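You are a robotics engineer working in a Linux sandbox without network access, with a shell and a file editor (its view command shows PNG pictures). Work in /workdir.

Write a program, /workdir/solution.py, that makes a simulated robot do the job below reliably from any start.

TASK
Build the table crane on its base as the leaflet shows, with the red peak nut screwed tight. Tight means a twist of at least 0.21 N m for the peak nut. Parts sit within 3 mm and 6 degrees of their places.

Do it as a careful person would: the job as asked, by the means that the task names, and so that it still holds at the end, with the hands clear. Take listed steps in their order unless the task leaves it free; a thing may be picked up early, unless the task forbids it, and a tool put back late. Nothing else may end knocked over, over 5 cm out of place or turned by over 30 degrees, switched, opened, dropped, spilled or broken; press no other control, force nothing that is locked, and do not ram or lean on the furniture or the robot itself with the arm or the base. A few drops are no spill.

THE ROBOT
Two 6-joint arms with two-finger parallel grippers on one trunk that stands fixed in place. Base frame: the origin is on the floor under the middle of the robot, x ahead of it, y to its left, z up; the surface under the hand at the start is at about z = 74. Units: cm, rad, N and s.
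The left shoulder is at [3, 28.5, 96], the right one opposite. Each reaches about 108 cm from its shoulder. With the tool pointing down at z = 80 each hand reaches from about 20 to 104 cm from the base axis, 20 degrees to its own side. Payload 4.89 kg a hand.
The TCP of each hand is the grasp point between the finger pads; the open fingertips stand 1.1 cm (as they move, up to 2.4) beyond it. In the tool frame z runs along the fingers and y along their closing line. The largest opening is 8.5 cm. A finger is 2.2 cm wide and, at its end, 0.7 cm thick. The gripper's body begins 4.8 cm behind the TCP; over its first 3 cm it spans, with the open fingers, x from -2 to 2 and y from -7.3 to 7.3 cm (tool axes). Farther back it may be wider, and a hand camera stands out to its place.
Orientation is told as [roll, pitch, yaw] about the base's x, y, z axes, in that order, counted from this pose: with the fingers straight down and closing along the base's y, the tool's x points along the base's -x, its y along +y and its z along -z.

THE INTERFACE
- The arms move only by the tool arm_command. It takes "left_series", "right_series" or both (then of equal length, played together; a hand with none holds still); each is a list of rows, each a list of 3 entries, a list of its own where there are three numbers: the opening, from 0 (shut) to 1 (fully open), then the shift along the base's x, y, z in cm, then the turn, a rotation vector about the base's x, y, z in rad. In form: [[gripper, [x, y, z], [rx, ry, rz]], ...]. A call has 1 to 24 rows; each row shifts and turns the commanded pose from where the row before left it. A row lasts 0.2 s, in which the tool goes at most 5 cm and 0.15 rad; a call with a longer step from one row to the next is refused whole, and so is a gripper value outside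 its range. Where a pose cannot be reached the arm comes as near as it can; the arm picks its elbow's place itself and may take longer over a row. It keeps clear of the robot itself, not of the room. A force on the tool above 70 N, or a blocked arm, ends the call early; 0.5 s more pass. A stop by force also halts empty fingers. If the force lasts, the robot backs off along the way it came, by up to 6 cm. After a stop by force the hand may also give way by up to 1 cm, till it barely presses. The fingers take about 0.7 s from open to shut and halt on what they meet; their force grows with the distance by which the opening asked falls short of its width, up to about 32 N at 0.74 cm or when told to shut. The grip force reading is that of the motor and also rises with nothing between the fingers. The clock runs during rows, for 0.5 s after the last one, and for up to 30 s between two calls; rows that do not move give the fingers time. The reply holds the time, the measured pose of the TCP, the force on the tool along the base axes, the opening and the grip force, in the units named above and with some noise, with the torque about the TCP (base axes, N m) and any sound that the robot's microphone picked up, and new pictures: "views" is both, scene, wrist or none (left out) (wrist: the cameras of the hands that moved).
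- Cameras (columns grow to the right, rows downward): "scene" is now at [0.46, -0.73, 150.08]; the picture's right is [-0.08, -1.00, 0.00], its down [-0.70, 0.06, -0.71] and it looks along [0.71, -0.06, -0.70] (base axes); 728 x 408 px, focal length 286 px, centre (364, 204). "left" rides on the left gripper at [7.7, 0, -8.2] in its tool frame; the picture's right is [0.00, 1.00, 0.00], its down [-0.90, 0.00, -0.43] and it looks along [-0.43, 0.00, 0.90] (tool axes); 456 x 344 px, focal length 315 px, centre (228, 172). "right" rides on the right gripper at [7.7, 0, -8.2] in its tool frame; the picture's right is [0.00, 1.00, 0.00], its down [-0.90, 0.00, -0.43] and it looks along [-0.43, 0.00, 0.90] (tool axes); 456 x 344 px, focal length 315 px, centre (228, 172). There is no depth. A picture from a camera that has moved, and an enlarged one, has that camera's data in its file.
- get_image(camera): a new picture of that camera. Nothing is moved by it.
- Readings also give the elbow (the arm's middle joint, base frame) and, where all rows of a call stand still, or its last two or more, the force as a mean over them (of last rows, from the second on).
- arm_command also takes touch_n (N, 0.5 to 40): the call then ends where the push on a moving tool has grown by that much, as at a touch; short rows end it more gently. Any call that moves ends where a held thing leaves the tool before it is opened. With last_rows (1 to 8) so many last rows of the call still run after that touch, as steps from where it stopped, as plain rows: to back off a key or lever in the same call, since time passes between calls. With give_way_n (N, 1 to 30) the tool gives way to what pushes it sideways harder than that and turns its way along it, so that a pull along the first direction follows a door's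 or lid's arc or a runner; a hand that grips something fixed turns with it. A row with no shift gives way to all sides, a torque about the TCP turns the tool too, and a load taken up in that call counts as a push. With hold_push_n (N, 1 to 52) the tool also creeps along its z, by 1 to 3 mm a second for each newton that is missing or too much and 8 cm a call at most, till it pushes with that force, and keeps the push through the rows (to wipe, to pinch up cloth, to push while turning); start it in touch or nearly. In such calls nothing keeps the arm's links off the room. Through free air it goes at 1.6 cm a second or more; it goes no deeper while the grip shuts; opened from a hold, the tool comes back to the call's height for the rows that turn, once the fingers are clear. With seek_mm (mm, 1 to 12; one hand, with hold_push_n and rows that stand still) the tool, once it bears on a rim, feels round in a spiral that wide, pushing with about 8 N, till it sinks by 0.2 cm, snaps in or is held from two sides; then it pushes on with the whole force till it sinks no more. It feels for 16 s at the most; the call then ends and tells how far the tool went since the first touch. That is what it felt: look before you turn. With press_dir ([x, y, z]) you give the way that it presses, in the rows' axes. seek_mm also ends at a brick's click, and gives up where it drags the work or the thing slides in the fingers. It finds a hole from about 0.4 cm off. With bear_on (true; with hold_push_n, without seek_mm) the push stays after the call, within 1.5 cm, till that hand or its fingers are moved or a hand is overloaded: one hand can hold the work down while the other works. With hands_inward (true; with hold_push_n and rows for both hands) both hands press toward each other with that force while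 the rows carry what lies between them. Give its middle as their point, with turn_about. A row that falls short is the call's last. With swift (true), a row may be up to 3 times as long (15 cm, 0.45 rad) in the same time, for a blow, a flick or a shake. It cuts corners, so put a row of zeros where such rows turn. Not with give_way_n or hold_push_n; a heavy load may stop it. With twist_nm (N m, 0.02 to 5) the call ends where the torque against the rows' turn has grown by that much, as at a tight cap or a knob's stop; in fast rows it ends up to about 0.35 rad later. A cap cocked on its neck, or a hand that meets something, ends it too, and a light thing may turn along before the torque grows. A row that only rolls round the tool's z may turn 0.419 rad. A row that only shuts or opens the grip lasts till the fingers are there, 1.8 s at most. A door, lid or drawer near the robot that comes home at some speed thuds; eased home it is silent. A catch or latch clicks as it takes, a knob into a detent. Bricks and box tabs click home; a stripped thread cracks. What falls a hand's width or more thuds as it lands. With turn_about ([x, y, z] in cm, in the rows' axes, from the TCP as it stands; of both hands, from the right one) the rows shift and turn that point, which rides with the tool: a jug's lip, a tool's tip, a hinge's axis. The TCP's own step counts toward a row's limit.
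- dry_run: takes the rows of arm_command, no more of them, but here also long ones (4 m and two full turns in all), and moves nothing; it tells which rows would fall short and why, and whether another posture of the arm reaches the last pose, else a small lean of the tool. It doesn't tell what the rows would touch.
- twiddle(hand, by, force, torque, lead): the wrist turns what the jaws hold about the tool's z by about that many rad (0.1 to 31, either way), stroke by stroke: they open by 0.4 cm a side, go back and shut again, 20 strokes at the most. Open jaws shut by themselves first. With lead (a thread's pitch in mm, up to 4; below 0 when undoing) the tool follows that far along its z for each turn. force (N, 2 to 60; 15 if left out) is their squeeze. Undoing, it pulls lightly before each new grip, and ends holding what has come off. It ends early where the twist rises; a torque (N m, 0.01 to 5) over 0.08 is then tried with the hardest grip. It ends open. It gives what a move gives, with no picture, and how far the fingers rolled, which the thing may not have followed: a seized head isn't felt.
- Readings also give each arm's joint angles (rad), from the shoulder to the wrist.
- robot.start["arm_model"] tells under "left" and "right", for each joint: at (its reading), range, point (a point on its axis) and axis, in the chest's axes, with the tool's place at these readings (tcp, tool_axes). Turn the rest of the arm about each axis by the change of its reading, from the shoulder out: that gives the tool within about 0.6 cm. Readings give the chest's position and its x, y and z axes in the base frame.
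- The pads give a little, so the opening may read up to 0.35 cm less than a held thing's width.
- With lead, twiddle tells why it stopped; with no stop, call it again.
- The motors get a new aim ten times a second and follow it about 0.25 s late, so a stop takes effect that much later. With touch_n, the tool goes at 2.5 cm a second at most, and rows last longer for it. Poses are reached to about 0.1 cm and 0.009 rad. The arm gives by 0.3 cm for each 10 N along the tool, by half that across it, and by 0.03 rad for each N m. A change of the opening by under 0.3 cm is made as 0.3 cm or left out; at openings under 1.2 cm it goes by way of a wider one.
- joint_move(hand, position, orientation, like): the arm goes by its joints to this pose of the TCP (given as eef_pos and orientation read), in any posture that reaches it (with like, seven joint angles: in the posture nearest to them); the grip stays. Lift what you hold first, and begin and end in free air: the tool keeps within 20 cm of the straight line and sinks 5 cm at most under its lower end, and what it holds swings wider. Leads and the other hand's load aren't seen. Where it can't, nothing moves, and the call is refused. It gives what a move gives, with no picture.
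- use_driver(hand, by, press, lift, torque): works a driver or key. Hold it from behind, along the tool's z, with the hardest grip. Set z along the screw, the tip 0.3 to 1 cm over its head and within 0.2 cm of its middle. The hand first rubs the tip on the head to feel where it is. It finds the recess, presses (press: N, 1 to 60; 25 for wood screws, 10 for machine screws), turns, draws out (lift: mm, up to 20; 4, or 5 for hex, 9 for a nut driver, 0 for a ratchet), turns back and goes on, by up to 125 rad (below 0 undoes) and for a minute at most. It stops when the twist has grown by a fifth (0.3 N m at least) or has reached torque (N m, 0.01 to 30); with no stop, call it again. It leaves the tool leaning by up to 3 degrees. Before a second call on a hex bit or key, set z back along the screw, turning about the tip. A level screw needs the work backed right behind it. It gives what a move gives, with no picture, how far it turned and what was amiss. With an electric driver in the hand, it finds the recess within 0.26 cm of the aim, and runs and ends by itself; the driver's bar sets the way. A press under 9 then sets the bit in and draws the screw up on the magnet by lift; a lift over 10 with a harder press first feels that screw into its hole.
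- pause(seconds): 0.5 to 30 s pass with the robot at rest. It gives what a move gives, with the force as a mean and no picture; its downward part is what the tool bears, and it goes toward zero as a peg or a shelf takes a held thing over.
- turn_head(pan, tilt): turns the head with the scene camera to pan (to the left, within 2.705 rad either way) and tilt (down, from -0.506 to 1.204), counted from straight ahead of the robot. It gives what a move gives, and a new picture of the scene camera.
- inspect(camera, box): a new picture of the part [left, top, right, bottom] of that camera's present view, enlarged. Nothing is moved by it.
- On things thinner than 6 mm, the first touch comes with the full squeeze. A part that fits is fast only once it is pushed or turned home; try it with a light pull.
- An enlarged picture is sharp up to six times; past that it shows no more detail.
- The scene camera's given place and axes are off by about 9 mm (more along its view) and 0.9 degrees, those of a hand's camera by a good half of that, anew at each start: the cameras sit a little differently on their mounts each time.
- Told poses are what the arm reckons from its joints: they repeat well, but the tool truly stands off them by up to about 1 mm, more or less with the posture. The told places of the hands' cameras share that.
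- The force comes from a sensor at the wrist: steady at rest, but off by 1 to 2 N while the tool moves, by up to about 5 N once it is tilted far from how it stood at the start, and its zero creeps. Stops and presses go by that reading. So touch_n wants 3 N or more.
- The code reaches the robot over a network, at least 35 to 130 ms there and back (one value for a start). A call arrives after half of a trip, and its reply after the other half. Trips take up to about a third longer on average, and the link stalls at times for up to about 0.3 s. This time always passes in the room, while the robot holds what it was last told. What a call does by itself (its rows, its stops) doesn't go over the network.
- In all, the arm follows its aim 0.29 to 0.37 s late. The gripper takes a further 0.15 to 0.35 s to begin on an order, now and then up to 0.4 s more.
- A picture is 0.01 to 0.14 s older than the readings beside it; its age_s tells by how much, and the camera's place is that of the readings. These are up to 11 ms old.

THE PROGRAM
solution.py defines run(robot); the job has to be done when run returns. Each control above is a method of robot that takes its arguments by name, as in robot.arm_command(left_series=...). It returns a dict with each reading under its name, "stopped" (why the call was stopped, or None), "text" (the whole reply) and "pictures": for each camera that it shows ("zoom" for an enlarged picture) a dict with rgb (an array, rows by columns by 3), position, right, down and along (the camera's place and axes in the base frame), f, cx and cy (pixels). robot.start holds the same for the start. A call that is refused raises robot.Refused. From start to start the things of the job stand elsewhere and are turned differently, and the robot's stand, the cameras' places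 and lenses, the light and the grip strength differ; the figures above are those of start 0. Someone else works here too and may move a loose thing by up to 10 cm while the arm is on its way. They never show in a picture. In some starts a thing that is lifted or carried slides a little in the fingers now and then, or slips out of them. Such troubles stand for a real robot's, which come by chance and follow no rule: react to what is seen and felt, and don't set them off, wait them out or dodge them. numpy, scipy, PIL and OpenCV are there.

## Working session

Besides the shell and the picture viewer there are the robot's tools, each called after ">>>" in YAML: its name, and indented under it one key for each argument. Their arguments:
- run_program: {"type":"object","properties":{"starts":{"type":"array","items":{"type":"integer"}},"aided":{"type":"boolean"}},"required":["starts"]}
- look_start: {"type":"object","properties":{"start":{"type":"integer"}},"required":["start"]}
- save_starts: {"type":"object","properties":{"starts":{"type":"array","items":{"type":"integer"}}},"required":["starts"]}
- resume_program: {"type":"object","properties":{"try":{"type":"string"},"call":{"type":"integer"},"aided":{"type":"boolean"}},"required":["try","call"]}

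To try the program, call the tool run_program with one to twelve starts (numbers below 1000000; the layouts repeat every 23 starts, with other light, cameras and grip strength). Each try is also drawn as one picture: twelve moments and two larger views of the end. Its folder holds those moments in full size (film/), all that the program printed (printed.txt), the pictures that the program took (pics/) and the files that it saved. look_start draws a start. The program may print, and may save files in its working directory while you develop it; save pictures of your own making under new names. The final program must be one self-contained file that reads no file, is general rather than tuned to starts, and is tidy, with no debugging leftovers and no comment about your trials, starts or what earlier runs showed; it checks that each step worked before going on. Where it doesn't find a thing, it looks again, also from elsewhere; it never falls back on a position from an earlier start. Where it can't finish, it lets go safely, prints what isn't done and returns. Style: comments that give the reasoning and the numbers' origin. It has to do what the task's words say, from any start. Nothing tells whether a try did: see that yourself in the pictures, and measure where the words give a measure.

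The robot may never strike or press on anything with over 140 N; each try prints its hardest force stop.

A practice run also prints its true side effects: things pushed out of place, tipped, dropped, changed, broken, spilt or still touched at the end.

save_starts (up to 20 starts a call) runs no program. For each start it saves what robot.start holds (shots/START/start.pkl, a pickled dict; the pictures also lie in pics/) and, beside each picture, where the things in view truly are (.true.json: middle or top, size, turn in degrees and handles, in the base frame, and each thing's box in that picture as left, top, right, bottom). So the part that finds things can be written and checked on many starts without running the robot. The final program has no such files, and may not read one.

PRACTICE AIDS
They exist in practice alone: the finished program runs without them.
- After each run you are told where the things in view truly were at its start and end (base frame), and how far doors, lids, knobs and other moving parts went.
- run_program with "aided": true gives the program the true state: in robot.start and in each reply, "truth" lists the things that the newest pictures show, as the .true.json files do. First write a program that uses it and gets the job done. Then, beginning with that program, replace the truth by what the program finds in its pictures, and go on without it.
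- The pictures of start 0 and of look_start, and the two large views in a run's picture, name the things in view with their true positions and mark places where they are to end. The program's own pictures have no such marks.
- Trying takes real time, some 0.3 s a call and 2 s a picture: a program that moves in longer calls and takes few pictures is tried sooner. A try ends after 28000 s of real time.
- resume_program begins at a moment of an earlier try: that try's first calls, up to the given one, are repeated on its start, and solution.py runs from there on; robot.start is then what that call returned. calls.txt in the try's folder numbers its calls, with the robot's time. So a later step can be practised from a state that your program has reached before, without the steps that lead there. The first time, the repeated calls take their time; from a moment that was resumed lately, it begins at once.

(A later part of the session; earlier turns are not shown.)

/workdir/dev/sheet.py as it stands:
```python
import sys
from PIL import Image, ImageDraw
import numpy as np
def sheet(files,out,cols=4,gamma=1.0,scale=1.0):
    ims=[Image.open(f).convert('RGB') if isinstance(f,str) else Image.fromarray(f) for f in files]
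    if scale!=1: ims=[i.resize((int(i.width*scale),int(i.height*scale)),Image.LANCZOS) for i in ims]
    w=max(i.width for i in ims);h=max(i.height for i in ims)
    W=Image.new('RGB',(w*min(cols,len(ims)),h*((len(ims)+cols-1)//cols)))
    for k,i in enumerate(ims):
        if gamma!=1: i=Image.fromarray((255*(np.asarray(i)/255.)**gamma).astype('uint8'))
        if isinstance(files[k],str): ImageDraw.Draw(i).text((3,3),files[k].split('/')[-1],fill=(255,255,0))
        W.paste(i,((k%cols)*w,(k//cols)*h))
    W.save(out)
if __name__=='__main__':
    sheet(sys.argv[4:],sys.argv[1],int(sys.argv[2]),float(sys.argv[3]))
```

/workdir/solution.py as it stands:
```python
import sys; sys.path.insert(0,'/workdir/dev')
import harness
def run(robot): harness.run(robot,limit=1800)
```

```bash
cd /workdir && sed -n 495,560p solution.py > /dev/null; sed -n 225,340p keep/solution_023.py; sed -n 490,540p keep/solution_023.py
```

```text
        # Quarter and half turns that leave about the same outline, so that a rough search can't tell them apart.
        low, high, self.lookalikes = corners.min(0), corners.max(0), [np.eye(4)]
        for R in Rotation.create_group('O').as_matrix():
            T = turned_about(np.eye(4), (low + high) / 2, R)
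            new = all(apart(self.likest(T, other), other)[1] > .1 for other in self.lookalikes)
            if new and np.allclose(np.abs(R) @ (high - low), high - low, rtol=.2):
                self.lookalikes.append(T)
        self.grips = list_grips(self)
        self.rests = np.array([self.lowered(down) for down in unit(downs)])
        self.downs = -(self.rests[:, None] @ self.alike)[..., 2, :3]
        return self

    def lowered(self, down):
        """The pose in which the part touches the plane z = 0, with this direction of it pointing down."""
        return pose((self.corners @ down).max() * UP, swing(down, -UP))

    def skin(self):
        """Points on the part's surface, about 0.25 cm apart."""
        points = []
        for *middle, a, b, c, r in self.prisms:
            cloud = grid(spread(a, .25), spread(b, .25), spread(c, .25))
            points.append(middle + cloud[np.abs(prism_distance(cloud, [a, b, c], r) + .08) < .13])
        return np.vstack(points)


def prism_distance(p, half, r):
    """Signed distance of points from an upright block with corner radius r, centred on 0."""
    q = np.abs(p) - half
    qx, qy, qz = q[..., 0] + r, q[..., 1] + r, q[..., 2]
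    side = np.hypot(np.maximum(qx, 0), np.maximum(qy, 0)) + np.minimum(np.maximum(qx, qy), 0) - r
    return np.hypot(np.maximum(side, 0), np.maximum(qz, 0)) + np.minimum(np.maximum(side, qz), 0)


def make_kit():
    """The kit's parts, as measured in close-ups.  Each origin lies where the part bears on the one below."""
    x, y = np.eye(3)[:2]

    def spigot(z):
        return block(z, z + 1, 1.5, 1.5, .2) + [(z + 1.2, 1.3, 1.3, .1)]

    base = Shape('base', 1, 'dark', .25).body(block(0, 1, 8, 6.5, .6))
    base.body(block(1, 1.6, 2.2, 2.2, .2), colour='orange').body(spigot(1.6), colour='orange')
    for at in grid((-5.8, 5.8), (-2.8, 2.8)):
        base.body(lathe((1, .3), (3.65, .3), (3.8, .2)), at, 'any')
    base.body(block(1, 1.01, 3.2, .15), (0, -6.2), 'yellow')
    base.face(0, (0, 0, 2.2), (1.5, 1.3, .4)).face(1, (0, 0, 2.2), (1.3, 1.5, .4)).finish((0, 0, .6), -UP)

    slab = Shape('slab', 2, 'stone').body(block(0, 1.6, 1.8, 4.5, .25))
    for at in ((0, -2.8), (0, 2.8)):
        slab.rim(0, .34, .34, .34, at, -UP).rim(1.6, .34, .34, .34, at)
    slab.face(0, (0, 0, .8), (1.8, 4.2, .8)).face(2, (0, 0, .8), (1.8, 4.2, .8), .5)
    slab.finish((0, 0, .8), -UP, x, y, reversible=True)

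    mast = Shape('mast', 4, 'orange').body(block(0, 5.4, 2.2, 2.2, .2)).body(spigot(5.4)).rim(0, 1.55, 1.55, .2, normal=-UP)
    mast.face(0, (0, 0, 3.9), (2.2, 2, 1.5)).finish((0, 0, 3), -UP, x, UP)

    deck = Shape('deck', 1, 'black').body(block(0, 1.3, 2.2, 2.2, .2)).body(lathe((1.3, 2.68), (1.7, 2.68)))
    deck.body(block(1.8, 2.3, 2.2, 3.8, .1), (0, -1.6))
    deck.body(lathe((2.3, .4), (5.35, .4), (5.5, .3)), colour='any')
    deck.body(lathe((2.3, .3), (3.7, .3), (3.8, .2)), (-1.4, 0), 'any')
    deck.body(block(2.3, 3.15, .7, .7, .15) + [(3.3, .55, .55, .1)], (0, -3.9))
    deck.face(0, (0, 0, 1.5), (2.68, .6, .2))
    deck.finish((0, -.5, 1.6), -UP, (.94, 0, -.33), (-.94, 0, -.33), (0, .94, -.33),
                (.86, 0, .51), (-.86, 0, .51), (0, .85, .53), (0, -.47, .88))

    jib = Shape('jib', 1, 'orange', .2).body(block(0, 2.2, 2.2, 1.5))
    jib.body(block(0, .4, 4.8, 1.8), (-7, 0)).body(block(.4, 1.2, 4, 1.8), (-7.8, 0))
    jib.body(block(0, 2.2, .2, 1.3), (15.9, 0)).body(block(0, 1, 1.5, 1.4), (17.5, 0))
    # The three chords are six-sided rods, which square bars match only roughly.
    for side, z in ((-1.1, .15), (1.1, .15), (0, 2.05)):
        jib.body(block(z - .15, z + .15, 6.75, .155), (8.95, side), drawn=.3)
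    jib.body(block(0, 1.5, 6.75, .9), (8.95, 0), 'any', drawn=0, opaque=False)
    jib.rim(1.2, 1.55, 1.35, 0, (-5.7, 0)).rim(1.2, .65, 1.45, 0, (-8.95, 0)).rim(1.2, .65, 1.45, 0, (-10.75, 0))
    for at, top, r in ((0, 2.2, .45), (-1.4, 2.2, .34), (17.5, 1, .8)):
        jib.rim(top, r, r, r, (at, 0)).rim(0, r, r, r, (at, 0), -UP)
    jib.face(1, (0, 0, 1.1), (2.2, 1.5, 1.1)).finish((2, 0, .8), -UP, y, -y, UP)

    nut = Shape('nut', 24, 'red', .1).body(lathe((0, .87), (.5, .87))).body(lathe((.5, 1.39), (1.6, 1.39)))
    nut.body(block(1.6, 3.6, .7, .7, .2), drawn=0, opaque=False)
    nut.body(lathe((3.6, 1), (3.8, 1), (4.4, .2))).rim(0, .45, .45, .45, normal=-UP)
    nut.face(1, (0, 0, 1.05), (.3, 1.39, .55)).finish((0, 0, 1.7), (.98, 0, .18), -UP)

    hook = Shape('hook', 24, 'yellow', .1).body(lathe((0, 1.2), (1.5, 1.2), (1.6, 1.1)))
    hook.body(lathe((-.9, .55), (-.7, .75), (0, .75))).body(lathe((-2.6, .11), (-.9, .11)), colour='any')
    hook.body(lathe((-3.8, .35), (-3.6, .55), (-2.8, .55), (-2.6, .35)))
    hook.body(lathe((-5, .33), (-3.8, .5)), colour='any', drawn=0, opaque=False)
    hook.face(1, (0, 0, .95), (.3, 1.2, .53)).finish((0, 0, .1), (.98, 0, -.17), UP)

    winch = Shape('winch', 2, 'blue', .1).body([(0, 1.4, 1.2, .1)] + block(.1, 1.2, 1.5, 1.3, .2))
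    for side in (-1.15, 1.15):
        winch.body(block(1.2, 2.9, 1.1, .15) + [(3, 1.02, .07, 0)], (0, side))
    winch.body(block(1.3, 2.8, .7, 1), colour='any', drawn=0)
    winch.face(1, (0, 0, 2.1), (1.1, 1.3, .9)).face(0, (0, 0, .65), (1.5, 1.1, .55), .3)
    winch.finish((0, 0, 1.3), -UP, y, (.97, 0, .23), UP)

    cab = Shape('cab', 2, 'white', .1).body(block(0, 2.89, 1.5, 1.4, .25) + [(3, 1.39, 1.29, .14)])
    cab.rim(0, .75, .75, .15, normal=-UP)
    for side in (1, -1):
        cab.mark(outline(1.03, .56, 0, 1.5 * side)[:, [2, 0, 1]] + 2.01 * UP, side * x)
        cab.mark(outline(1.13, .56, 0, 1.4 * side)[:, [0, 2, 1]] + 2.01 * UP, side * y)
    cab.face(0, (0, 0, 1.9), (1.5, 1.15, 1)).face(1, (0, 0, 1.9), (1.25, 1.4, 1)).finish((0, 0, 1.5), -UP, x, y, UP)

    weight = Shape('counterweight', 2, 'stone', .1)
    weight.body([(0, .52, 1.32, .05)] + block(.08, 2.92, .6, 1.4, .1) + [(3, .52, 1.32, .05)])
    weight.face(1, (0, 0, 2), (.5, 1.4, .9)).face(0, (0, 0, 2), (.6, 1.3, .9), .2)
    weight.finish((0, 0, 1.5), -UP, x, y, reversible=True)

    # The hook's stand is screwed to the table.
    stand = Shape('stand', 4, 'dark').body(block(0, 5.3, 2, 2, .4)).rim(5.3, .85, .85, .85).finish((0, 0, 2.65), -UP)
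    # An A3 sheet, with a margin at its sides; it leans back by 16 degrees or a little more.
    leaflet = Shape('leaflet', 1, 'any').body(block(-1, 30, 1.5, 22.5), (1.5, 0), drawn=0).finish((1.5, 0, 15), -UP)
    return {s.name: s for s in (leaflet, base, mast, jib, deck, stand, slab, cab, winch, nut, hook, weight)}


# --------------------------------------------------------- the robot's body
class Step:
    """One part of the crane: its kind, the earlier part that takes it, and its place in that part's frame."""

    def __init__(self, name, on, at, depth, push):
        self.name, self.on, self.at = name, on, np.array(at, float)
        self.depth = depth    # how far it slides from the first possible touch to its seat
        self.push = push      # the force to seat it with; none beside the tower's axis, where 1 N would tip the tower


# The leaflet's order.  The base is part 0; its x runs along the jib, its FRONT stripe is at -y.
# Winch, cab and hook share one picture.  The hook comes last of them, as it needs the others' weight to balance it.
STEPS = [Step('slab', 0, (5.8, 0, 1), 2.8, 12), Step('slab', 0, (-5.8, 0, 1), 2.8, 12),
         Step('slab', 0, (5.8, 0, 2.6), 1.2, 12), Step('slab', 0, (-5.8, 0, 2.6), 1.2, 12),
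         Step('mast', 0, (0, 0, 1.6), 1.2, 12), Step('mast', 5, (0, 0, 5.4), 1.2, 10), Step('mast', 6, (0, 0, 5.4), 1.2, 10),
         Step('deck', 7, (0, 0, 5.4), 1.2, 10), Step('jib', 8, (0, 0, 2.3), 3.2, 8), Step('nut', 9, (0, 0, 2.2), 1, 3),
         Step('winch', 9, (-5.7, 0, .4), .8, 0), Step('cab', 8, (0, -3.9, 2.3), 1, 0), Step('hook', 9, (17.5, 0, 1), 5, 0),
         Step('counterweight', 9, (-8.95, 0, .4), .8, 0), Step('counterweight', 9, (-10.75, 0, .4), .8, 0)]
COUNTS = collections.Counter(['base', 'stand'] + [step.name for step in STEPS])
JIB, NUT = 9, 10    # their numbers in the crane
SEATED = .35        # under half of the shallowest fit's depth
THREAD = .75        # the nut meets its thread this far above its seat


def heading(T):
    return math.atan2(T[1, 0], T[0, 0])


def upright(T, z=None):
    """A pose without its lean; at another height, if one is given."""
    return shifted(spin(heading(T)), np.r_[T[:2, 3], T[2, 3] if z is None else z])


def seat(step, below):
    """A step's pose on the part below: upright, whatever that part's slight lean."""
    return shifted(spin(heading(below)), apply(below, step.at[None])[0])


def last_turn(shape):
    """The number of the last step that could want a part of this kind."""
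    return max(number for number, step in enumerate(STEPS, 1) if step.name == shape.name)


class Thing:
    """One part, where it is believed to be."""

    def __init__(self, shape, T, resting=True):
        self.shape, self.pose = shape, T
        self.resting = resting    # it lies flat on the table or in its place, as against leaning on something
        self.vague = False        # its pose is a guess, or a proper grip on it keeps failing

    @property
```

```bash
cd /workdir && cat dev/rec.py dev/harness.py dev/err.py dev/vt.py | head -230
```

```text
"""Development only: records every call and reply."""
import pickle,time,numpy as np
class Rec:
    def __init__(s,robot,start=None,n=0):
        s._r=robot; s.start=start or robot.start; s.Refused=robot.Refused; s.f=open('rec.pkl','wb'); s.n=n; s.tag=''; s.last=robot.start; s.t=0
        pickle.dump(('start',{},dict(s.start),''),s.f)
        for _ in range(n): pickle.dump(('skip',{},{},''),s.f)
    def note(s,*a): pickle.dump(('note',a,None,s.tag),s.f); s.f.flush()
    def __getattr__(s,name):
        fn=getattr(s._r,name)
        def call(**k):
            s.n+=1
            try: r=fn(**k)
            except s.Refused as e: pickle.dump((name,k,{'refused':str(e)},s.tag),s.f); raise
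            s.last=r; s.t=r.get('t',s.t)
            pickle.dump((name,k,dict(r),s.tag),s.f); s.f.flush()
            return r
        return call
def load(run):
    import glob
    f=open(sorted(glob.glob(f"/workdir/runs/{run.rstrip(chr(47))}*"))[0]+'/rec.pkl','rb'); out=[]
    while True:
        try: out.append(pickle.load(f))
        except EOFError: return out
"""Development only: runs the program with recording and notes in a file."""
import sys,time,traceback,pickle,resource; sys.path.insert(0,'/workdir/dev')
import numpy as np, crane as C, rec, snap
def fmt(a):
    if isinstance(a,(float,np.floating)): return '%.2f'%a
    if isinstance(a,(tuple,list,np.ndarray)): return '['+' '.join(fmt(x) for x in a)+']'
    return str(a)[:48]
class Stop(BaseException): pass
def run(robot,hook=None,main=None,resume=None,limit=1400,until=None):
    """resume: (run, call).  until(builder): ends the try when true at the start of a piece of work."""
    r=rec.Rec(robot,resume and snap.start(resume[0]),resume[1] if resume else 0); log=open('notes.txt','w'); B=[]; t0=time.process_time(); w0=time.time(); sf=open('snaps.pkl','wb')
    t00=robot.start.get('t',0) or 0
    def note(*a): log.write('%3d %5.0f %4.0f '%(r.n,r.t,time.time()-w0)+' '.join(map(fmt,a))+'\n'); log.flush()
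    C.note=note
    def pr(*a): log.write('%3d %5.0f %4.0f !! '%(r.n,r.t,time.time()-w0)+' '.join(map(str,a))+'\n'); log.flush(); print('%d %.0fs'%(r.n,r.t),*a)
    C.print=pr
    init,look,work=C.Builder.__init__,C.Hand.look,C.Builder.work
    def binit(s,rb):
        init(s,rb); B.append(s)
        if resume: snap.restore(s,snap.load(resume[0])[resume[1]])
        if hook: hook(s,r,note)
    def hlook(h):
        if r.t>t00+limit: raise Stop('dev time limit')
        w=B[0].world; r.tag=sys._getframe(1).f_code.co_name
        r.note('world',h.side,h.tool,h.gap,[(t.shape.name,t.pose,t is h.holds) for t in w.things],h.mount,w.table)
        return look(h)
    def bwork(b):
        pickle.dump((r.n,snap.take(b)),sf); sf.flush()
        if until and until(b): raise Stop('until')
        return work(b)
    C.Builder.__init__=binit; C.Hand.look=hlook; C.Builder.work=bwork
    try: (main or C.run)(r)
    except Stop as e: print('STOP',e)
    except Exception: note('CRASH'); print(traceback.format_exc()[-1200:])
    finally: C.Builder.__init__=init; C.Hand.look=look; C.Builder.work=work
    print('calls',r.n,'t',r.t,'cpu %.0f real %.0f'%(time.process_time()-t0,time.time()-w0),'MB',resource.getrusage(resource.RUSAGE_SELF).ru_maxrss//1000)
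"""Development only: believed against true positions of the held part and the part below, in the tool's level frame."""
from vt import *
NAMES=dict(slab='ballast slab',mast='mast section',deck='slewing deck',jib='crane jib',cab='crane cab',winch='crane winch',hook='hook block',nut='peak nut',counterweight='counterweight',base='crane base')
def cen(t):
    c=np.vstack([c for c,_ in t.shape.pieces]); m=(c.min(0)+c.max(0))/2
    return apply(t.pose,m[None])[0]
def true(v,t):
    c=[x for x in v.truth if x['name']==NAMES[t.shape.name]]
    return min(c,key=lambda x:length(x['centre']-cen(t))) if c else None
if __name__=='__main__':
  for run in sys.argv[1].split(','):
    V=load(run); print(run)
    for n,v in V.items():
        if v.held is not None and v.held.shape.name in sys.argv[2:] and v.tag in('ease_in','sag'):
            y=v.tool[:3,1]; A=np.array([unit(np.cross(y,UP)),y,UP]); x=true(v,v.held)
            out=[n,v.held.shape.name,'tilt %.0f'%(tilts(v.tool)/DEG),'true-believed',(A@(x['centre']-cen(v.held))).round(2),x['tilt']]
            for t in v.things:
                if t.shape.name in('deck','jib') and true(v,t): out+=[t.shape.name,(A@(true(v,t)['centre']-cen(t))).round(2),true(v,t)['tilt']]
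            print(*out)
"""Development only: views from recorded runs."""
import sys; sys.path.insert(0,'/workdir/dev')
from crane import *
import crane,rec,truth,pickle,time,copy
from sheet import sheet
np.set_printoptions(precision=3,suppress=True,linewidth=200)
K=make_kit()
class FH: pass
def load(run,ns=None):
    """n -> view, with .things (Thing list) and .held"""
    L=rec.load(run); S=L[0][2]; H={}
    for side in('left','right'): H[side]=Hand(type('R',(),{'start':S}),side)
    V={};n=0
    for i,(name,k,r,tag) in enumerate(L[1:]):
        if name=='note': note=k; continue
        n+=1
        if name=='get_image' and (ns is None or n in ns):
            _,side,tool,gap,things,mount,table=note; h=copy.copy(H[side]); h.tool,h.gap,h.mount=tool,gap,mount
            v=View(h,tool,gap).expose(r['pictures'][side]['rgb']); H[side].white=h.white; v.tag=tag; v.n=n; v.table=table; v.rgb=r['pictures'][side]['rgb']
            v.things=[Thing(K[a],b) for a,b,c in things]; v.held=next((t for t,x in zip(v.things,things) if x[2]),None); v.truth=r.get('truth'); V[n]=v
    return V
def canvas(v,s=2,g=.8):
    im=cv2.resize((255*np.clip(v.image*.6,0,1)**g).astype('uint8'),None,fx=s,fy=s,interpolation=cv2.INTER_CUBIC)
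    cv2.putText(im,str(v.n),(3,20),0,.7,(255,0,255),1,cv2.LINE_AA); return im
def draw(im,v,shape,T,sight=None,s=2,col=None):
    m=Marks(sight or Sight(v,[]),shape,T).match(.1)
    for p,st,o in zip(v.project(apply(T,m.points))[0],m.strength,m.offsets):
        c=col or ((0,255,255) if st>.5 and abs(o)<1.5 else (255,0,255) if st>.5 else (255,255,255))
        cv2.circle(im,tuple(np.round(((p+.5)*s-.5)*16).astype(int)),12,c,-1,cv2.LINE_AA,4)
    return im
```

```bash
cd /workdir && sed -n 2150,2562p keep/solution_023.py
```

```text
            for height in np.arange(0, world.step.depth, .7):
                T = fit(shape, shifted(world.place, height * UP), sights, LEANING / 3)
                score, seen = judge(shape, T, sights, True)
                yield score * min(seen, 1) - .1 * (shape.name == 'slab'), T

    def track_down(self, shape, views, point, doubts):
        """Looks for a part that may lie any way.  Unless the views leave no doubt, the hand goes for a closer look.

        doubts: the scores and things for which even that wasn't clear.  Gives whether the part was found.
        """
        world, best = self.world, (ABSENT, None)
        for score, T in self.guesses(shape, views, point):
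            if score > best[0] and all(length(t.middle - Thing(shape, T).middle) > 2 for _, t in doubts if t.shape is shape):
                best = (score, T)
            if best[0] > SURE:
                break
        score, T = best
        if T is None:
            return False
        thing = world.lay(shape, T)
        if score < SURE or not thing.resting:
            world.things.append(thing)
            near = self.look_at(self.nearer_first(thing.middle)[0], thing.middle, 18 + shape.radius, (0, .3), (2, .2), (-2, .2))
            # What it fell on may have been pushed.
            self.strike_missing(near, thing)
            world.things.remove(thing)
            sights, unlikely = self.sights(near), functools.partial(self.unlikely, shape)
            T = fit(shape, T, sights, LEANING)
            score, T = max((judge(shape, T, sights, True)[0] - .05 - unlikely(T), T),
                           search_tumbled(shape, sights, thing.middle[:2], thing.middle[2] - 1.2, unlikely), key=first)
            thing = world.lay(shape, T)
            views += near
        if score > GOOD + .1:
            world.things.append(thing)
        else:
            doubts.append((score, thing))
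        return score > GOOD + .1

    def look_round(self, point):
        """Looks what has changed round a point; while parts are missing, from more sides and all over the table."""
        world, views, doubts, hands = self.world, [], [], self.nearer_first(point)
        under = np.r_[point[:2], world.table + 1]

        def rounds():
            place = world.place[:3, 3] if world.step else world.crane[JIB].middle
            over_place = point[2] > place[2] > world.table + 5 and length(point - place) < 12
            yield (self.look_at(hands[0], place, 24, (.8, .2), (-.8, .2)) if over_place else []) \
                + self.look_at(hands[0], under, 36, (0, 0), (1.6, 0))
            yield self.look_at(hands[0], under, 40, (-1.6, 0), (0, .5))
            for hand in hands:
                yield self.survey(hand)
            for hand in hands[::-1]:
                yield self.look_at(hand, world.crane[0].middle, 30, (-1.6, 0), (1.6, 0), (2.7, 0)) + self.look_at(hand, place, 24, (0, .3))

        for more in rounds():
            views += more
            self.strike_missing(views)
            for name in self.missing():
                while name in self.missing() and self.track_down(world.kit[name], views, point, doubts):
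                    pass
            if not self.missing():
                return
        for score, thing in sorted(doubts, key=first, reverse=True):
            if score > ABSENT and thing.shape.name in self.missing():
                thing.vague = True
                world.things.append(thing)


# ----------------------------------------------------------------- building

GENTLE = 30        # slows a straight move to 0.8 cm a second, so that a touch stops it within 0.2 cm
PITCH_MM = 1.25    # of the nut's thread, from how far it sinks in a turn
TORQUE = .27       # the task asks for 0.21 N m; the reading is off by up to 0.03
PATIENCE = 70      # the pieces of work and weighted troubles allowed for one step; picking up a fallen part takes about 5


class Builder:
    def __init__(self, robot):
        self.robot = robot
        # The last two come from a search that is left with nothing to choose from; a new look is the cure for that, too.
        self.mishaps = (Trouble, robot.Refused, ValueError, cv2.error)
        self.hands = [Hand(robot, side) for side in ('left', 'right')]
        self.world = World(74.)
        self.watcher = Watcher(self.world, self.hands)
        self.planner = Planner(self.world, self.hands)
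        self.tight = False
        self.aim = np.eye(4)    # the tool pose at which a hand was last to take or seat a part
        self.unsure_at = None   # a point round which the table needs a new look
        self.crane_unsure = False

    def build(self):
        """Does the next thing that needs doing, until all is done or one step has taken too much."""
        world, effort = self.world, collections.Counter()
        while True:
            number = len(world.crane)
            if effort[number] > PATIENCE:
                raise Stuck('step %d went wrong too often' % number)
            if self.tight and number <= NUT:
                raise Stuck('the tower has fallen with the jib screwed on')
            try:
                if not number:
                    self.watcher.get_bearings(.4 * math.sin(effort[0]))
                    self.unsure_at = world.crane[0].middle if self.watcher.missing() else None
                elif self.work():
                    return
            except self.mishaps as trouble:
                print('Step %d: %s.' % (number, trouble))
                effort[number] += getattr(trouble, 'weight', Trouble.weight)
                self.take_stock(trouble)
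            effort[number] += 1

    def take_stock(self, trouble):
        """Notes what a trouble means for the steps that follow."""
        tool = self.watcher.active.tool
        if isinstance(trouble, Dropped):
            self.forget(trouble.thing)
            # The hand stops up to 7 cm beyond where the part left it.
            self.crane_unsure = any(length((part.middle - self.unsure_at)[:2]) < part.shape.radius + 8 for part in self.world.crane[1:])
        elif not isinstance(trouble, Changed):
            self.planner.failed.append(self.aim)
        if self.unsure_at is None:
            self.unsure_at = (self.aim if apart(self.aim, tool)[0] < 15 else tool)[:3, 3]

    def forget(self, thing):
        self.unsure_at = thing.middle
        self.world.things = self.world.others(thing)

    def work(self):
        """Does one piece of work.  Gives whether the crane is finished."""
        world, watcher = self.world, self.watcher
        if watcher.active.holds:
            self.put_down(watcher.active, self.planner.way_down(watcher.active))
        elif self.crane_unsure:
            self.crane_unsure = False
            watcher.audit()
        elif self.unsure_at is not None:
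            point, self.unsure_at = self.unsure_at, None
            watcher.look_round(point)
        elif len(world.crane) > NUT and not self.tight:
            self.tighten()
            self.square_up()
        elif not world.step:
            self.square_up()
            return True
        elif not any(world.adopt(thing) for thing in world.loose()):
            self.carry(self.planner.next_move())
        return False

    def carry(self, move):
        self.take(move)
        if move.thing is self.world.crane[0]:
            self.slide(move.hand, move.place[:3, 3] - move.pick[:3, 3])
        elif move.final:
            self.put_in(move.hand, move.place)
        elif move.place is not None:
            self.put_down(move.hand, move.place)

    def take(self, move):
        """Looks at a part from close by, goes round it, grips it and checks the grip's width."""
        world, watcher, hand, thing, grip = self.world, self.watcher, move.hand, move.thing, move.grip
        name, planned, self.aim = thing.shape.name, thing.pose, move.pick
        watcher.go(hand, watcher.vantage(hand, move.pick, grip.open, thing, apply(move.pick, [[0, 0, 1]])[0], (6, 9)), grip.open)
        views = [hand.look()]
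        if watcher.refit(thing, views) is False and not thing.vague:
            self.lose(thing)
            raise Changed('the %s is no longer where it was' % name)
        if watcher.strike_missing(views, thing):
            raise Changed('a part beside the %s is no longer where it was' % name)
        pick = thing.pose @ inverse(planned) @ move.pick
        if not self.suits(hand, pick, grip.open, world.others(thing)):
            raise Trouble('the %s lies otherwise than planned' % name)
        self.go_round(hand, pick, name)
        hand.set_gap(0)
        # The gap tells a part's width to within 0.06 cm; the cab's and the counterweights' sides differ by only 0.2.
        error = abs(hand.gap - grip.width)
        twins = [T for T in (thing.pose @ thing.shape.lookalikes)[1:]
                 if abs(np.ptp(apply(T, thing.shape.corners) @ pick[:3, 1]) - hand.gap) < error - .06]
        if hand.gap > EMPTY and (move.place is None or error < .35 and not (twins and error > .13)):
            hand.holds, hand.width, hand.origin = thing, hand.gap, hand.tool
            # The closing pads centre the part and square it to themselves; the rest of what the hand missed its aim by remains.
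            miss = inverse(pick) @ hand.tool
            miss = pose(miss[:3, 3] * [1, 0, 1], turn(turn_vector(miss[:3, :3]) * [0, 1, 0]))
            hand.grip = inverse(thing.pose) @ hand.tool if move.place is None else grip.tool @ miss
            return
        hand.set_gap(max(grip.open, hand.gap + 2 * SLACK))
        hand.straight(backed(hand.tool, LIFT))
        if twins and error < .5:
            sights = watcher.sights(views, thing)
            thing.pose = world.lay(thing.shape, max(twins, key=lambda T: judge(thing.shape, T, sights)[0])).pose
        else:
            self.lose(thing)
        raise Trouble('the %s is not as wide between the fingers as it should be' % name)

    def lose(self, thing):
        """Has a part looked for anew."""
        if thing in self.world.crane:
            self.crane_unsure = True
        else:
            self.forget(thing)

    def go_round(self, hand, tool, name):
        """Lowers the open fingers round a part, ready to stop at a touch."""
        above = backed(tool, LIFT)
        way = find_way(self.world, hand.arm, hand.tool, above, hand.gap, self.world.things)
        # Feeling for a touch makes the hand slow, so a long way is gone without.
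        if not way or len(way) > 1:
            self.watcher.go(hand, above)
            way = []
        stopped = hand.follow(way + [line(above if way else hand.tool, tool)], touch_n=5)
        if apart(hand.tool, tool)[0] > .3:
            hand.straight(backed(hand.tool, LIFT))
            raise Trouble('the hand did not get round the %s: %s' % (name, stopped))

    def suits(self, hand, T, gap, things):
        """Whether a hand can take up a pose, to within the models' doubt."""
        return hand.arm.spare(T[None])[0] > .1 and self.world.hand_room(hand.arm, T[None], gap, things)[0] > -.05

    def let_go(self, hand):
        hand.holds = None
        hand.set_gap(hand.width + 2 * SLACK)

    def look_back(self, hand, thing):
        """Draws the open hand away from a part and looks at it."""
        gap = hand.opening * FULL_GAP
        self.watcher.go(hand, self.watcher.vantage(hand, hand.tool, gap, thing, thing.middle, (6, 9)), lift=LIFT)
        return hand.look()

    def check_grip(self, hand, view):
        """Measures how the part sits in the fingers, where it may have slid or turned.  Gives whether that was clear."""
        watcher, thing = self.watcher, hand.holds
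        sights = watcher.sights([view], thing)
        for last in (False, True):
            score, T = find_in_hand(thing.shape, thing.pose, sights)
            distance, angle = apart(T, thing.pose)
            if last or score > GOOD and distance + 2 * angle < .18:
                break
            # Edges behind the part can feign a slide, so a second view with another background has to bear it out.
            watcher.go(hand, watcher.backdrop(hand), lift=LIFT)
            sights[0].view = copy.copy(view)
            sights[0].view.tool = hand.tool
            sights = watcher.sights([hand.look()], thing) + sights
        if score > GOOD:
            thing.pose, hand.grip = T, inverse(T) @ hand.tool
        return score > GOOD

    def put_down(self, hand, place):
        """Sets the held part on the table, with the tool about at place."""
        world, watcher, thing = self.world, self.watcher, hand.holds
        goal, self.aim = place @ inverse(hand.grip), place
        watcher.go(hand, shifted(place, LIFT * UP), lift=LIFT)
        view = hand.look()
        if watcher.strike_missing([view], thing):
            self.unsure_at = place[:3, 3]
        clear = self.check_grip(hand, view)
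        # A part that has turned in the fingers is levelled again, as far as the hand has room.
        if self.suits(hand, goal @ hand.grip, hand.width + 2 * SLACK, world.others(thing)):
            place = goal @ hand.grip
        if sum(apart(hand.tool, shifted(place, LIFT * UP))) > .3:
            watcher.go(hand, shifted(place, LIFT * UP))
        hand.straight(shifted(place, -.6 * UP), GENTLE / 1.5, touch_n=3)
        if clear and thing.bottom > Thing(thing.shape, goal).bottom + .8:
            hand.straight(shifted(hand.tool, LIFT * UP))
            world.spots = world.spots[np.linalg.norm(world.spots - thing.middle[:2], axis=1) > 8]
            raise Changed('something is in the way where the %s was to be set down' % thing.shape.name)
        self.let_go(hand)
        laid = world.lay(thing.shape, thing.pose)
        thing.pose, thing.resting, thing.vague = laid.pose, laid.resting, False
        if not watcher.refit(thing, [self.look_back(hand, thing)]) or not thing.resting:
            self.forget(thing)

    def slide(self, hand, shift):
        """Slides the gripped base over the table."""
        base, before = hand.holds, self.world.crane[0].pose
        try:
            hand.straight(shifted(hand.tool, shift), 8)
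        except Dropped:
            print('The base has slipped out of the fingers.')
        self.let_go(hand)
        after, base.pose = upright(base.pose, self.world.table), before
        self.world.shift(base, after)
        self.crane_unsure = not self.watcher.check_built(base, self.watcher.sights([self.look_back(hand, base)], base))

    def put_in(self, hand, place):
        """Takes the held part to its place on the crane, seats it, lets go and checks that it sits."""
        world, watcher, thing, step = self.world, self.watcher, hand.holds, self.world.step
        below, clear, lift, self.aim = world.crane[step.on], step.depth + .7, LIFT, place
        # Of the part's poses that are alike, the one that will match its seat is kept.
        hand.grip = inverse(thing.shape.likest(inverse(hand.grip), inverse(place) @ world.place))
        thing.pose = hand.tool @ inverse(hand.grip)

        def goal(height=0.):
            return shifted(world.place @ hand.grip, height * UP)

        # The chamfers take up about 0.15 cm.  After a miss the hand feels round by that much: most of all along the pads,
        # where the part's place in the fingers is known least well.
        for along, across in ((0, 0), (.15, 0), (-.15, 0), (0, .12), (0, -.12), (.3, 0), (-.3, 0)):
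            above = watcher.vantage(hand, goal(clear - LIFT), hand.gap, below, world.place[:3, 3], (LIFT + 1, LIFT + 4))
            watcher.go(hand, above, lift=lift)
            sights, lift = [], 0
            for last in (False, True):
                view = hand.look()
                sights += watcher.sights([view], below)
                seen = watcher.check_built(below, sights)
                if seen is False or last and seen is None and below is world.crane[0]:
                    self.crane_unsure = True
                    raise Changed('the %s is not where it was' % below.shape.name)
                gauge = last and not step.push and Gauge(world, view)
                hidden = last and world.blocks_view(hand.tool[None], world.others(thing))[0]
                if not hidden and not self.check_grip(hand, view):
                    raise Trouble('it is not clear how the %s sits in the fingers' % step.name)
                if not all(self.suits(hand, goal(h), hand.width + gap, world.others(thing)) for h, gap in ((0, 0), (0, SLACK), (clear, 0))):
                    raise Trouble('as the %s sits in the fingers, the hand has no room at its place' % step.name)
                y = goal()[:3, 1]
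                tool = shifted(goal(), along * unit(np.cross(y, UP)) + across * y)
                watcher.go(hand, shifted(tool, clear * UP))
            if self.ease_in(hand, step, tool, gauge) if gauge else self.push_in(hand, step, tool):
                break
            # A tower that has tipped is let back slowly.
            hand.straight(shifted(hand.tool, UP), GENTLE)
            hand.straight(shifted(tool, clear * UP), 4)
        else:
            raise Trouble('the %s does not go in' % step.name)
        self.let_go(hand)
        thing.pose = shifted(world.place, THREAD * UP * (step.name == 'nut'))
        if step.name != 'nut':
            self.check_seated(hand, thing, below)
        if not world.adopt(thing):
            raise Trouble('the %s does not sit in its place' % step.name)

    def push_in(self, hand, step, tool):
        """Lowers the held part until the tool is at this pose or meets the step's force.  Gives whether it went all the way."""
        # The arm gives by 0.3 cm for each 10 N, so it aims that much lower, and by 0.2 cm more for the doubt in height.
        end = THREAD * (step.name == 'nut')
        hand.straight(shifted(tool, (end - .2 - .03 * step.push) * UP), GENTLE, touch_n=step.push)
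        return hand.tool[2, 3] - tool[2, 3] < end + SEATED

    def ease_in(self, hand, step, tool, gauge):
        """Lowers a part to just above its seat.  Gives whether it went in.

        Beside the tower's axis the crane's top tips before the wrist feels a push.  So the part stops 0.35 cm past each
        point where it could catch, and the camera has to show that the top hasn't given way by nearly as much.
        """
        # The hook's swivel meets the hole 3.65 cm above the seat.  Its plug may press the long jib all the way without harm.
        hook, most = step.name == 'hook', min(.22, gauge.lever * 4 * DEG)
        for height in (3.3, .05) if hook else (step.depth - .35, .15):
            stopped = hand.straight(shifted(tool, height * UP), GENTLE, touch_n=3)
            shift = gauge.read(hand.look())
            if hook and height < 1 and not stopped and shift is not None and -shift[2] > most:
                # The jib ducks under 0.1 N, too little for the plug's chamfer to work.  Led round in a shrinking spiral,
                # the plug passes over the hole, and the jib rises round it.
                t = np.linspace(0, 1, 23)
                spiral = apply(spin(6 * math.pi * t), [.25 * gauge.outward])[:, 0] * (1 - t[:, None])
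                stopped = hand.rows([(shift, np.zeros(3)) for shift in np.diff(spiral, axis=0, prepend=0, append=0)], touch_n=3)
                shift = gauge.read(hand.look())
            if stopped or shift is None or -shift[2] > most:
                return False
            # Where the part has pushed the top aside, the hand takes that back, or the tower would rock when let go.
            tool = shifted(tool, -shift * [1, 1, 0] * (length(shift[:2]) > .08))
        if length(shift) > .1:
            hand.straight(shifted(hand.tool, -shift), GENTLE)
        return True

    def check_seated(self, hand, thing, below):
        """Looks how a part that was just let go sits; in doubt, again from both sides."""
        world, watcher, pushed = self.world, self.watcher, self.world.step.push
        views = [self.look_back(hand, thing)]
        # A part that was only eased in may lean in its pocket, which hardly shows along the jib.
        if not pushed:
            views += watcher.look_along(hand, thing.middle, world.place[:3, 1])
        for last, doubt, reaches in ((False, [.1, .1, .3, .03, .03, .05], (.3, .15, .1)), (True, LEANING / 3, (1, .7, .5, .3, .15, .1))):
            watcher.check_built(below, watcher.sights(views, below))
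            sights = watcher.sights(views, thing)
            T = fit(thing.shape, world.place, sights, doubt, reaches)
            score = judge(thing.shape, T, sights, True)[0]
            rival = (0, T) if pushed else find_leaning(thing.shape, world.place, sights)
            if rival[0] > score + .05:
                score, T = rival
            if last or score > GOOD + .1 and world.sits(thing.shape, T):
                break
            views += watcher.look_at(hand, thing.middle, 22, (1.3, .3), (-1.3, .3))
        thing.pose, thing.resting = T, False
        if score < GOOD:
            self.forget(thing)
            self.crane_unsure = True
            raise Changed('the %s is not to be seen in its place' % thing.shape.name)

    def reach_nut(self):
        """Brings open fingers round the nut's ring from straight above."""
        world, watcher, (jib, nut) = self.world, self.watcher, self.world.crane[JIB:NUT + 1]
        options = self.planner.options(nut.shape, nut.pose, world.others(nut), LIFT, .01)
        own = np.array([grip.cost for grip in nut.shape.grips])
        hand = min(self.hands, key=lambda h: (options[h][0] + own).min() - (h is watcher.active))
        k = (options[hand][0] + own).argmin()
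        if np.isinf(options[hand][0][k]):
            raise Stuck('no hand reaches the nut')
        self.aim, grip, before = options[hand][1][k], nut.shape.grips[k], nut.pose
        watcher.go(hand, shifted(self.aim, 5 * UP), grip.open)
        if watcher.check_built(jib, watcher.sights([hand.look()], jib)) is False:
            self.crane_unsure = True
            raise Changed('the jib is not where it was')
        self.go_round(hand, shifted(self.aim, (nut.pose - before)[:3, 3] * [1, 1, 0]), 'nut')
        hand.width = grip.width
        return hand

    def tighten(self):
        """Screws the nut down until the twist rises, and checks that it is then on its seat."""
        world, watcher, hand = self.world, self.watcher, self.watcher.active
        jib, nut = world.crane[JIB:NUT + 1]
        if length(hand.tool[:3, 3] - nut.middle) > 2 or tilts(hand.tool) > 3 * DEG:
            hand = self.reach_nut()
        above_nut = hand.tool[2, 3] - nut.pose[2, 3]
        # The thread takes about 38 rad.  The wrist drifts as it twiddles, so it is centred again every 9 rad.
        for _ in range(7):
```

```bash
cd /workdir && grep -n "note(" src/j_build.py | head -20; for s in 46 48 49 50 51 52 53; do echo == $s; grep -i "twist" runs/026_start$s/notes.txt | cut -c1-150; done; grep -n "def audit" -A48 keep/solution_023.py; grep -n "def check_built" -A45 keep/solution_023.py
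```

```text
39:                isinstance(trouble, Trouble) or note('CRASH', *__import__('traceback').format_exc().splitlines()[-9:])
83:        note('move', move.hand.side, move.thing.shape.name, move.final, move.cost, move.grip.pitch / DEG, tilts(move.pick) / DEG, 'pinch' * (move.place is None))
108:        note('gap', hand.gap, grip.width)
145:        note('at pick', stopped, hand.tool[:3, 3] - tool[:3, 3])
171:            note('in hand', thing.shape.name, score, *delta(hand.tool, T @ hand.grip), hand.gap)
198:        note('down', hand.tool[:3, 3] - place[:3, 3])
254:            note('above', hand.tool[:3, 3] - tool[:3, 3])
274:        note('push', hand.tool[:3, 3] - tool[:3, 3])
288:            note('ease', height, stopped, hand.tool[:3, 3] - tool[:3, 3])
296:                note('spiral', stopped, hand.tool[:3, 3] - tool[:3, 3])
318:            note('rival', score, rival[0], lean(rival[1]) / DEG)
321:            note('seated', thing.shape.name, score, judge(thing.shape, T, sights, True)[1], *delta(world.place, T))
368:            note('twiddle', reply['stopped'], reply['fingers rolled'], height, reply[hand.side + '_torque'], hand.tool[:3, 3] - nut.pose[:3, 3])
386:            note('twist', twist / DEG, (inverse(base.pose) @ jib.pose)[:3, 3], turn_vector((inverse(base.pose) @ jib.pose)[:3, :3]) / DEG)
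== 46
205   610 1068 twiddle the twist at the wrist rose to the torque asked  1.92 -0.13 [0.13 -0.22 0.01] [0.03 -0.00 2.80]
210   616 1079 twist -4.94 [-0.00 -0.04 20.14] [0.07 0.06 -4.94]
221   636 1115 twist 0.17 [-0.03 -0.04 20.12] [0.11 0.02 0.17]
343   860 1559 twist -0.16 [-0.03 -0.02 20.06] [0.11 -0.17 -0.16]
== 48
303   829 1560 twiddle the twist at the wrist rose to the torque asked  2.23 -0.02 [-0.01 -0.03 -0.02] [0.06 0.01 2.75]
308   836 1571 twist -5.23 [0.02 -0.01 20.05] [0.50 0.10 -5.24]
319   856 1609 twist 0.22 [0.04 -0.02 20.06] [0.54 0.13 0.22]
452  1097 2021 twist -0.08 [0.01 -0.01 20.14] [1.25 0.30 -0.08]
== 49
212   656 1097 twiddle the twist at the wrist rose to the torque asked  2.43 -0.08 [0.00 -0.06 0.01] [-0.01 0.05 2.87]
217   663 1109 twist -5.54 [0.01 0.05 20.08] [0.15 0.06 -5.54]
228   684 1146 twist -0.89 [0.02 -0.03 20.06] [0.42 0.09 -0.89]
239   704 1180 twist -0.12 [0.03 -0.01 20.07] [0.43 0.09 -0.12]
378   958 1674 twist -0.42 [-0.02 0.04 20.09] [1.30 -0.04 -0.42]
== 50
239   720 1321 twiddle the twist at the wrist rose to the torque asked  2.39 -0.09 [-0.03 -0.01 0.01] [-0.04 -0.00 2.50]
244   727 1332 twist -4.51 [-0.03 0.01 20.14] [-0.05 0.18 -4.51]
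255   745 1370 twist -0.15 [-0.02 -0.02 20.12] [-0.07 0.23 -0.15]
371   950 1746 twist -0.52 [-0.05 -0.06 20.06] [0.01 -0.23 -0.52]
== 51
206   589 1023 twiddle the twist at the wrist rose to the torque asked  2.04 -0.13 [-0.05 0.00 0.04] [0.06 -0.07 2.64]
211   595 1032 twist -2.87 [-0.04 -0.02 20.13] [-0.12 0.18 -2.87]
222   612 1061 twist -0.22 [-0.01 0.02 20.11] [-0.16 0.31 -0.22]
335   821 1460 twist -0.44 [0.01 0.06 20.06] [0.41 0.03 -0.44]
== 52
223   630 1139 twiddle the twist at the wrist rose to the torque asked  2.11 -0.26 [0.08 -0.02 -0.01] [-0.07 -0.00 2.42]
228   636 1149 twist -5.44 [0.02 -0.04 20.22] [0.20 -0.37 -5.44]
239   652 1185 twist -1.31 [-0.09 -0.23 20.20] [-0.04 -0.50 -1.31]
250   668 1216 twist -0.19 [-0.13 -0.17 20.15] [0.16 -0.62 -0.19]
379   901 1627 twist -0.90 [-0.16 -0.12 20.07] [-0.20 -0.60 -0.90]
390   917 1654 twist -0.18 [-0.14 -0.14 20.07] [0.17 -0.59 -0.18]
== 53
202   610 1068 twiddle the twist at the wrist rose to the torque asked  1.80 -0.08 [-0.06 -0.10 0.01] [0.08 -0.05 2.73]
207   617 1079 twist -2.73 [0.05 -0.05 20.11] [0.22 0.33 -2.73]
218   637 1114 twist -0.11 [0.10 -0.06 20.07] [0.68 0.18 -0.11]
340   867 1564 twist -0.16 [-0.00 0.07 20.05] [1.28 -0.18 -0.16]
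2042:    def audit(self):
2043-        """Looks at the crane; in doubt, from more sides.  A part that isn't in its place, and all after it, no longer count as built."""
2044-        world, base, views = self.world, self.world.crane[0], []
2045-        top = world.crane[:JIB + 1][-1]
2046-        for stances in (((.5, .25), (-.5, .25)), ((1.8, .1), (-1.8, .1))):
2047-            point = np.r_[base.middle[:2], top.middle[2]]
2048-            views += self.look_at(self.nearer_first(point)[0], point, 30, *stances)
2049-            if not self.check_built(base, self.sights(views, base)):
2050-                self.find_base()
2051-            # The lower slabs are hidden under the upper ones.  The tower's joints let the jib turn by 4 degrees.
2052-            there = {part: number < min(3, len(world.crane) - 2)
2053-                     or self.check_built(part, self.sights(views, part), (0, -.06, .06) if number == JIB else (0,))
2054-                     for number, part in enumerate(world.crane[1:], 1)}
2055-            for step, part in list(zip(world.steps, world.crane[1:]))[::-1]:
2056-                if there[part]:
2057-                    there[world.crane[step.on]] = True
2058-            if there.get(top, True) and False not in there.values():
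2059-                return
2060-        for step, part in zip(world.steps, world.crane[1:]):
2061-            if there.get(world.crane[step.on]) is False:
2062-                there[part] = False
2063-        gone = [part for part in world.crane if there.get(part) is False]
2064-        if gone:
2065-            world.crane, world.things = world.crane[:world.crane.index(gone[0])], world.others(*gone)
2066-            raise Changed('the %s is no longer in its place' % gone[0].shape.name)
2067-
2068-    def find_base(self):
2069-        """Looks for the base round where it was; it stands loose, so it may have been moved with all that is on it."""
2070-        world, base = self.world, self.world.crane[0]
2071-        views = self.look_at(self.nearer_first(base.middle)[0], base.middle, 42, (0, 0), (1.3, 0), (-1.3, 0))
2072-        if self.check_built(base, self.sights(views, base)):
2073-            return
2074-        start, near = base.pose, np.linalg.norm(CELLS - base.middle[:2], axis=2) < 18
2075-        found = []
2076-        for _, T in search(base.shape, self.sights(views, *world.crane), world.table, near):
2077-            for P in (T, T @ spin(math.pi)):
2078-                world.shift(base, upright(P, world.table))
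2079-                found.append((judge(base.shape, base.pose, self.sights(views, base), True)[0], base.pose))
2080-        score, T = max(found, key=first, default=(0, None))
2081-        world.shift(base, T if score > GOOD else start)
2082-        if not self.check_built(base, self.sights(views, base)):
2083-            raise Stuck('the base is nowhere to be seen')
2084-
2085-    def strike_missing(self, views, *apart_from):
2086-        """Forgets the loose things that the views should show and don't.  Gives whether there were any."""
2087-        world, gone = self.world, []
2088-        for thing in world.loose():
2089-            if thing not in apart_from and any(view.frames(thing.middle) for view in views):
2090-                score, seen = judge(thing.shape, thing.pose, self.sights(views, thing))
2020:    def check_built(self, part, sights, turns=(0,)):
2021-        """Brings the pose of a part of the crane up to date.  Gives whether the views show it there, or None if they leave it open."""
2022-        world, name = self.world, part.shape.name
2023-        level = world.foreseen(pose(world.table * UP))[world.crane.index(part)].pose[2, 3]
2024-        # A seated part's height is known, and only the jib may hang a little askew.
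2025-        start = part.pose if name in ('jib', 'nut') else upright(part.pose, level)
2026-        tilt = {'base': .002, 'jib': .02}.get(name, .006)
2027-        doubt, found = [.5, .5, .1 if name == 'nut' else .03, tilt, tilt, .1], []
2028-        # A narrow search may lock on a neighbouring edge; a wide one has to do clearly better to count.
2029-        for angle, reaches in itertools.product(turns, ((.3, .15, .1), (1, .6, .3, .15, .1))):
2030-            T = fit(part.shape, start @ spin(angle), sights, doubt, reaches)
2031-            score, seen = judge(part.shape, T, sights, True)
2032-            found.append((score - .04 * bool(found), score, seen, T))
2033-        _, score, seen, T = max(found, key=first)
2034-        if score < GOOD or seen < .2:
2035-            return False if score < ABSENT and seen > .4 else None
2036-        # Only base and jib are long enough to tell the poses of what is on them.
2037-        if name in ('base', 'jib'):
2038-            world.shift(part, T)
2039-        part.pose = T
2040-        return True
2041-
2042-    def audit(self):
2043-        """Looks at the crane; in doubt, from more sides.  A part that isn't in its place, and all after it, no longer count as built."""
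2044-        world, base, views = self.world, self.world.crane[0], []
2045-        top = world.crane[:JIB + 1][-1]
2046-        for stances in (((.5, .25), (-.5, .25)), ((1.8, .1), (-1.8, .1))):
2047-            point = np.r_[base.middle[:2], top.middle[2]]
2048-            views += self.look_at(self.nearer_first(point)[0], point, 30, *stances)
2049-            if not self.check_built(base, self.sights(views, base)):
2050-                self.find_base()
2051-            # The lower slabs are hidden under the upper ones.  The tower's joints let the jib turn by 4 degrees.
2052-            there = {part: number < min(3, len(world.crane) - 2)
2053-                     or self.check_built(part, self.sights(views, part), (0, -.06, .06) if number == JIB else (0,))
2054-                     for number, part in enumerate(world.crane[1:], 1)}
2055-            for step, part in list(zip(world.steps, world.crane[1:]))[::-1]:
2056-                if there[part]:
2057-                    there[world.crane[step.on]] = True
2058-            if there.get(top, True) and False not in there.values():
2059-                return
2060-        for step, part in zip(world.steps, world.crane[1:]):
2061-            if there.get(world.crane[step.on]) is False:
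2062-                there[part] = False
2063-        gone = [part for part in world.crane if there.get(part) is False]
2064-        if gone:
2065-            world.crane, world.things = world.crane[:world.crane.index(gone[0])], world.others(*gone)
```

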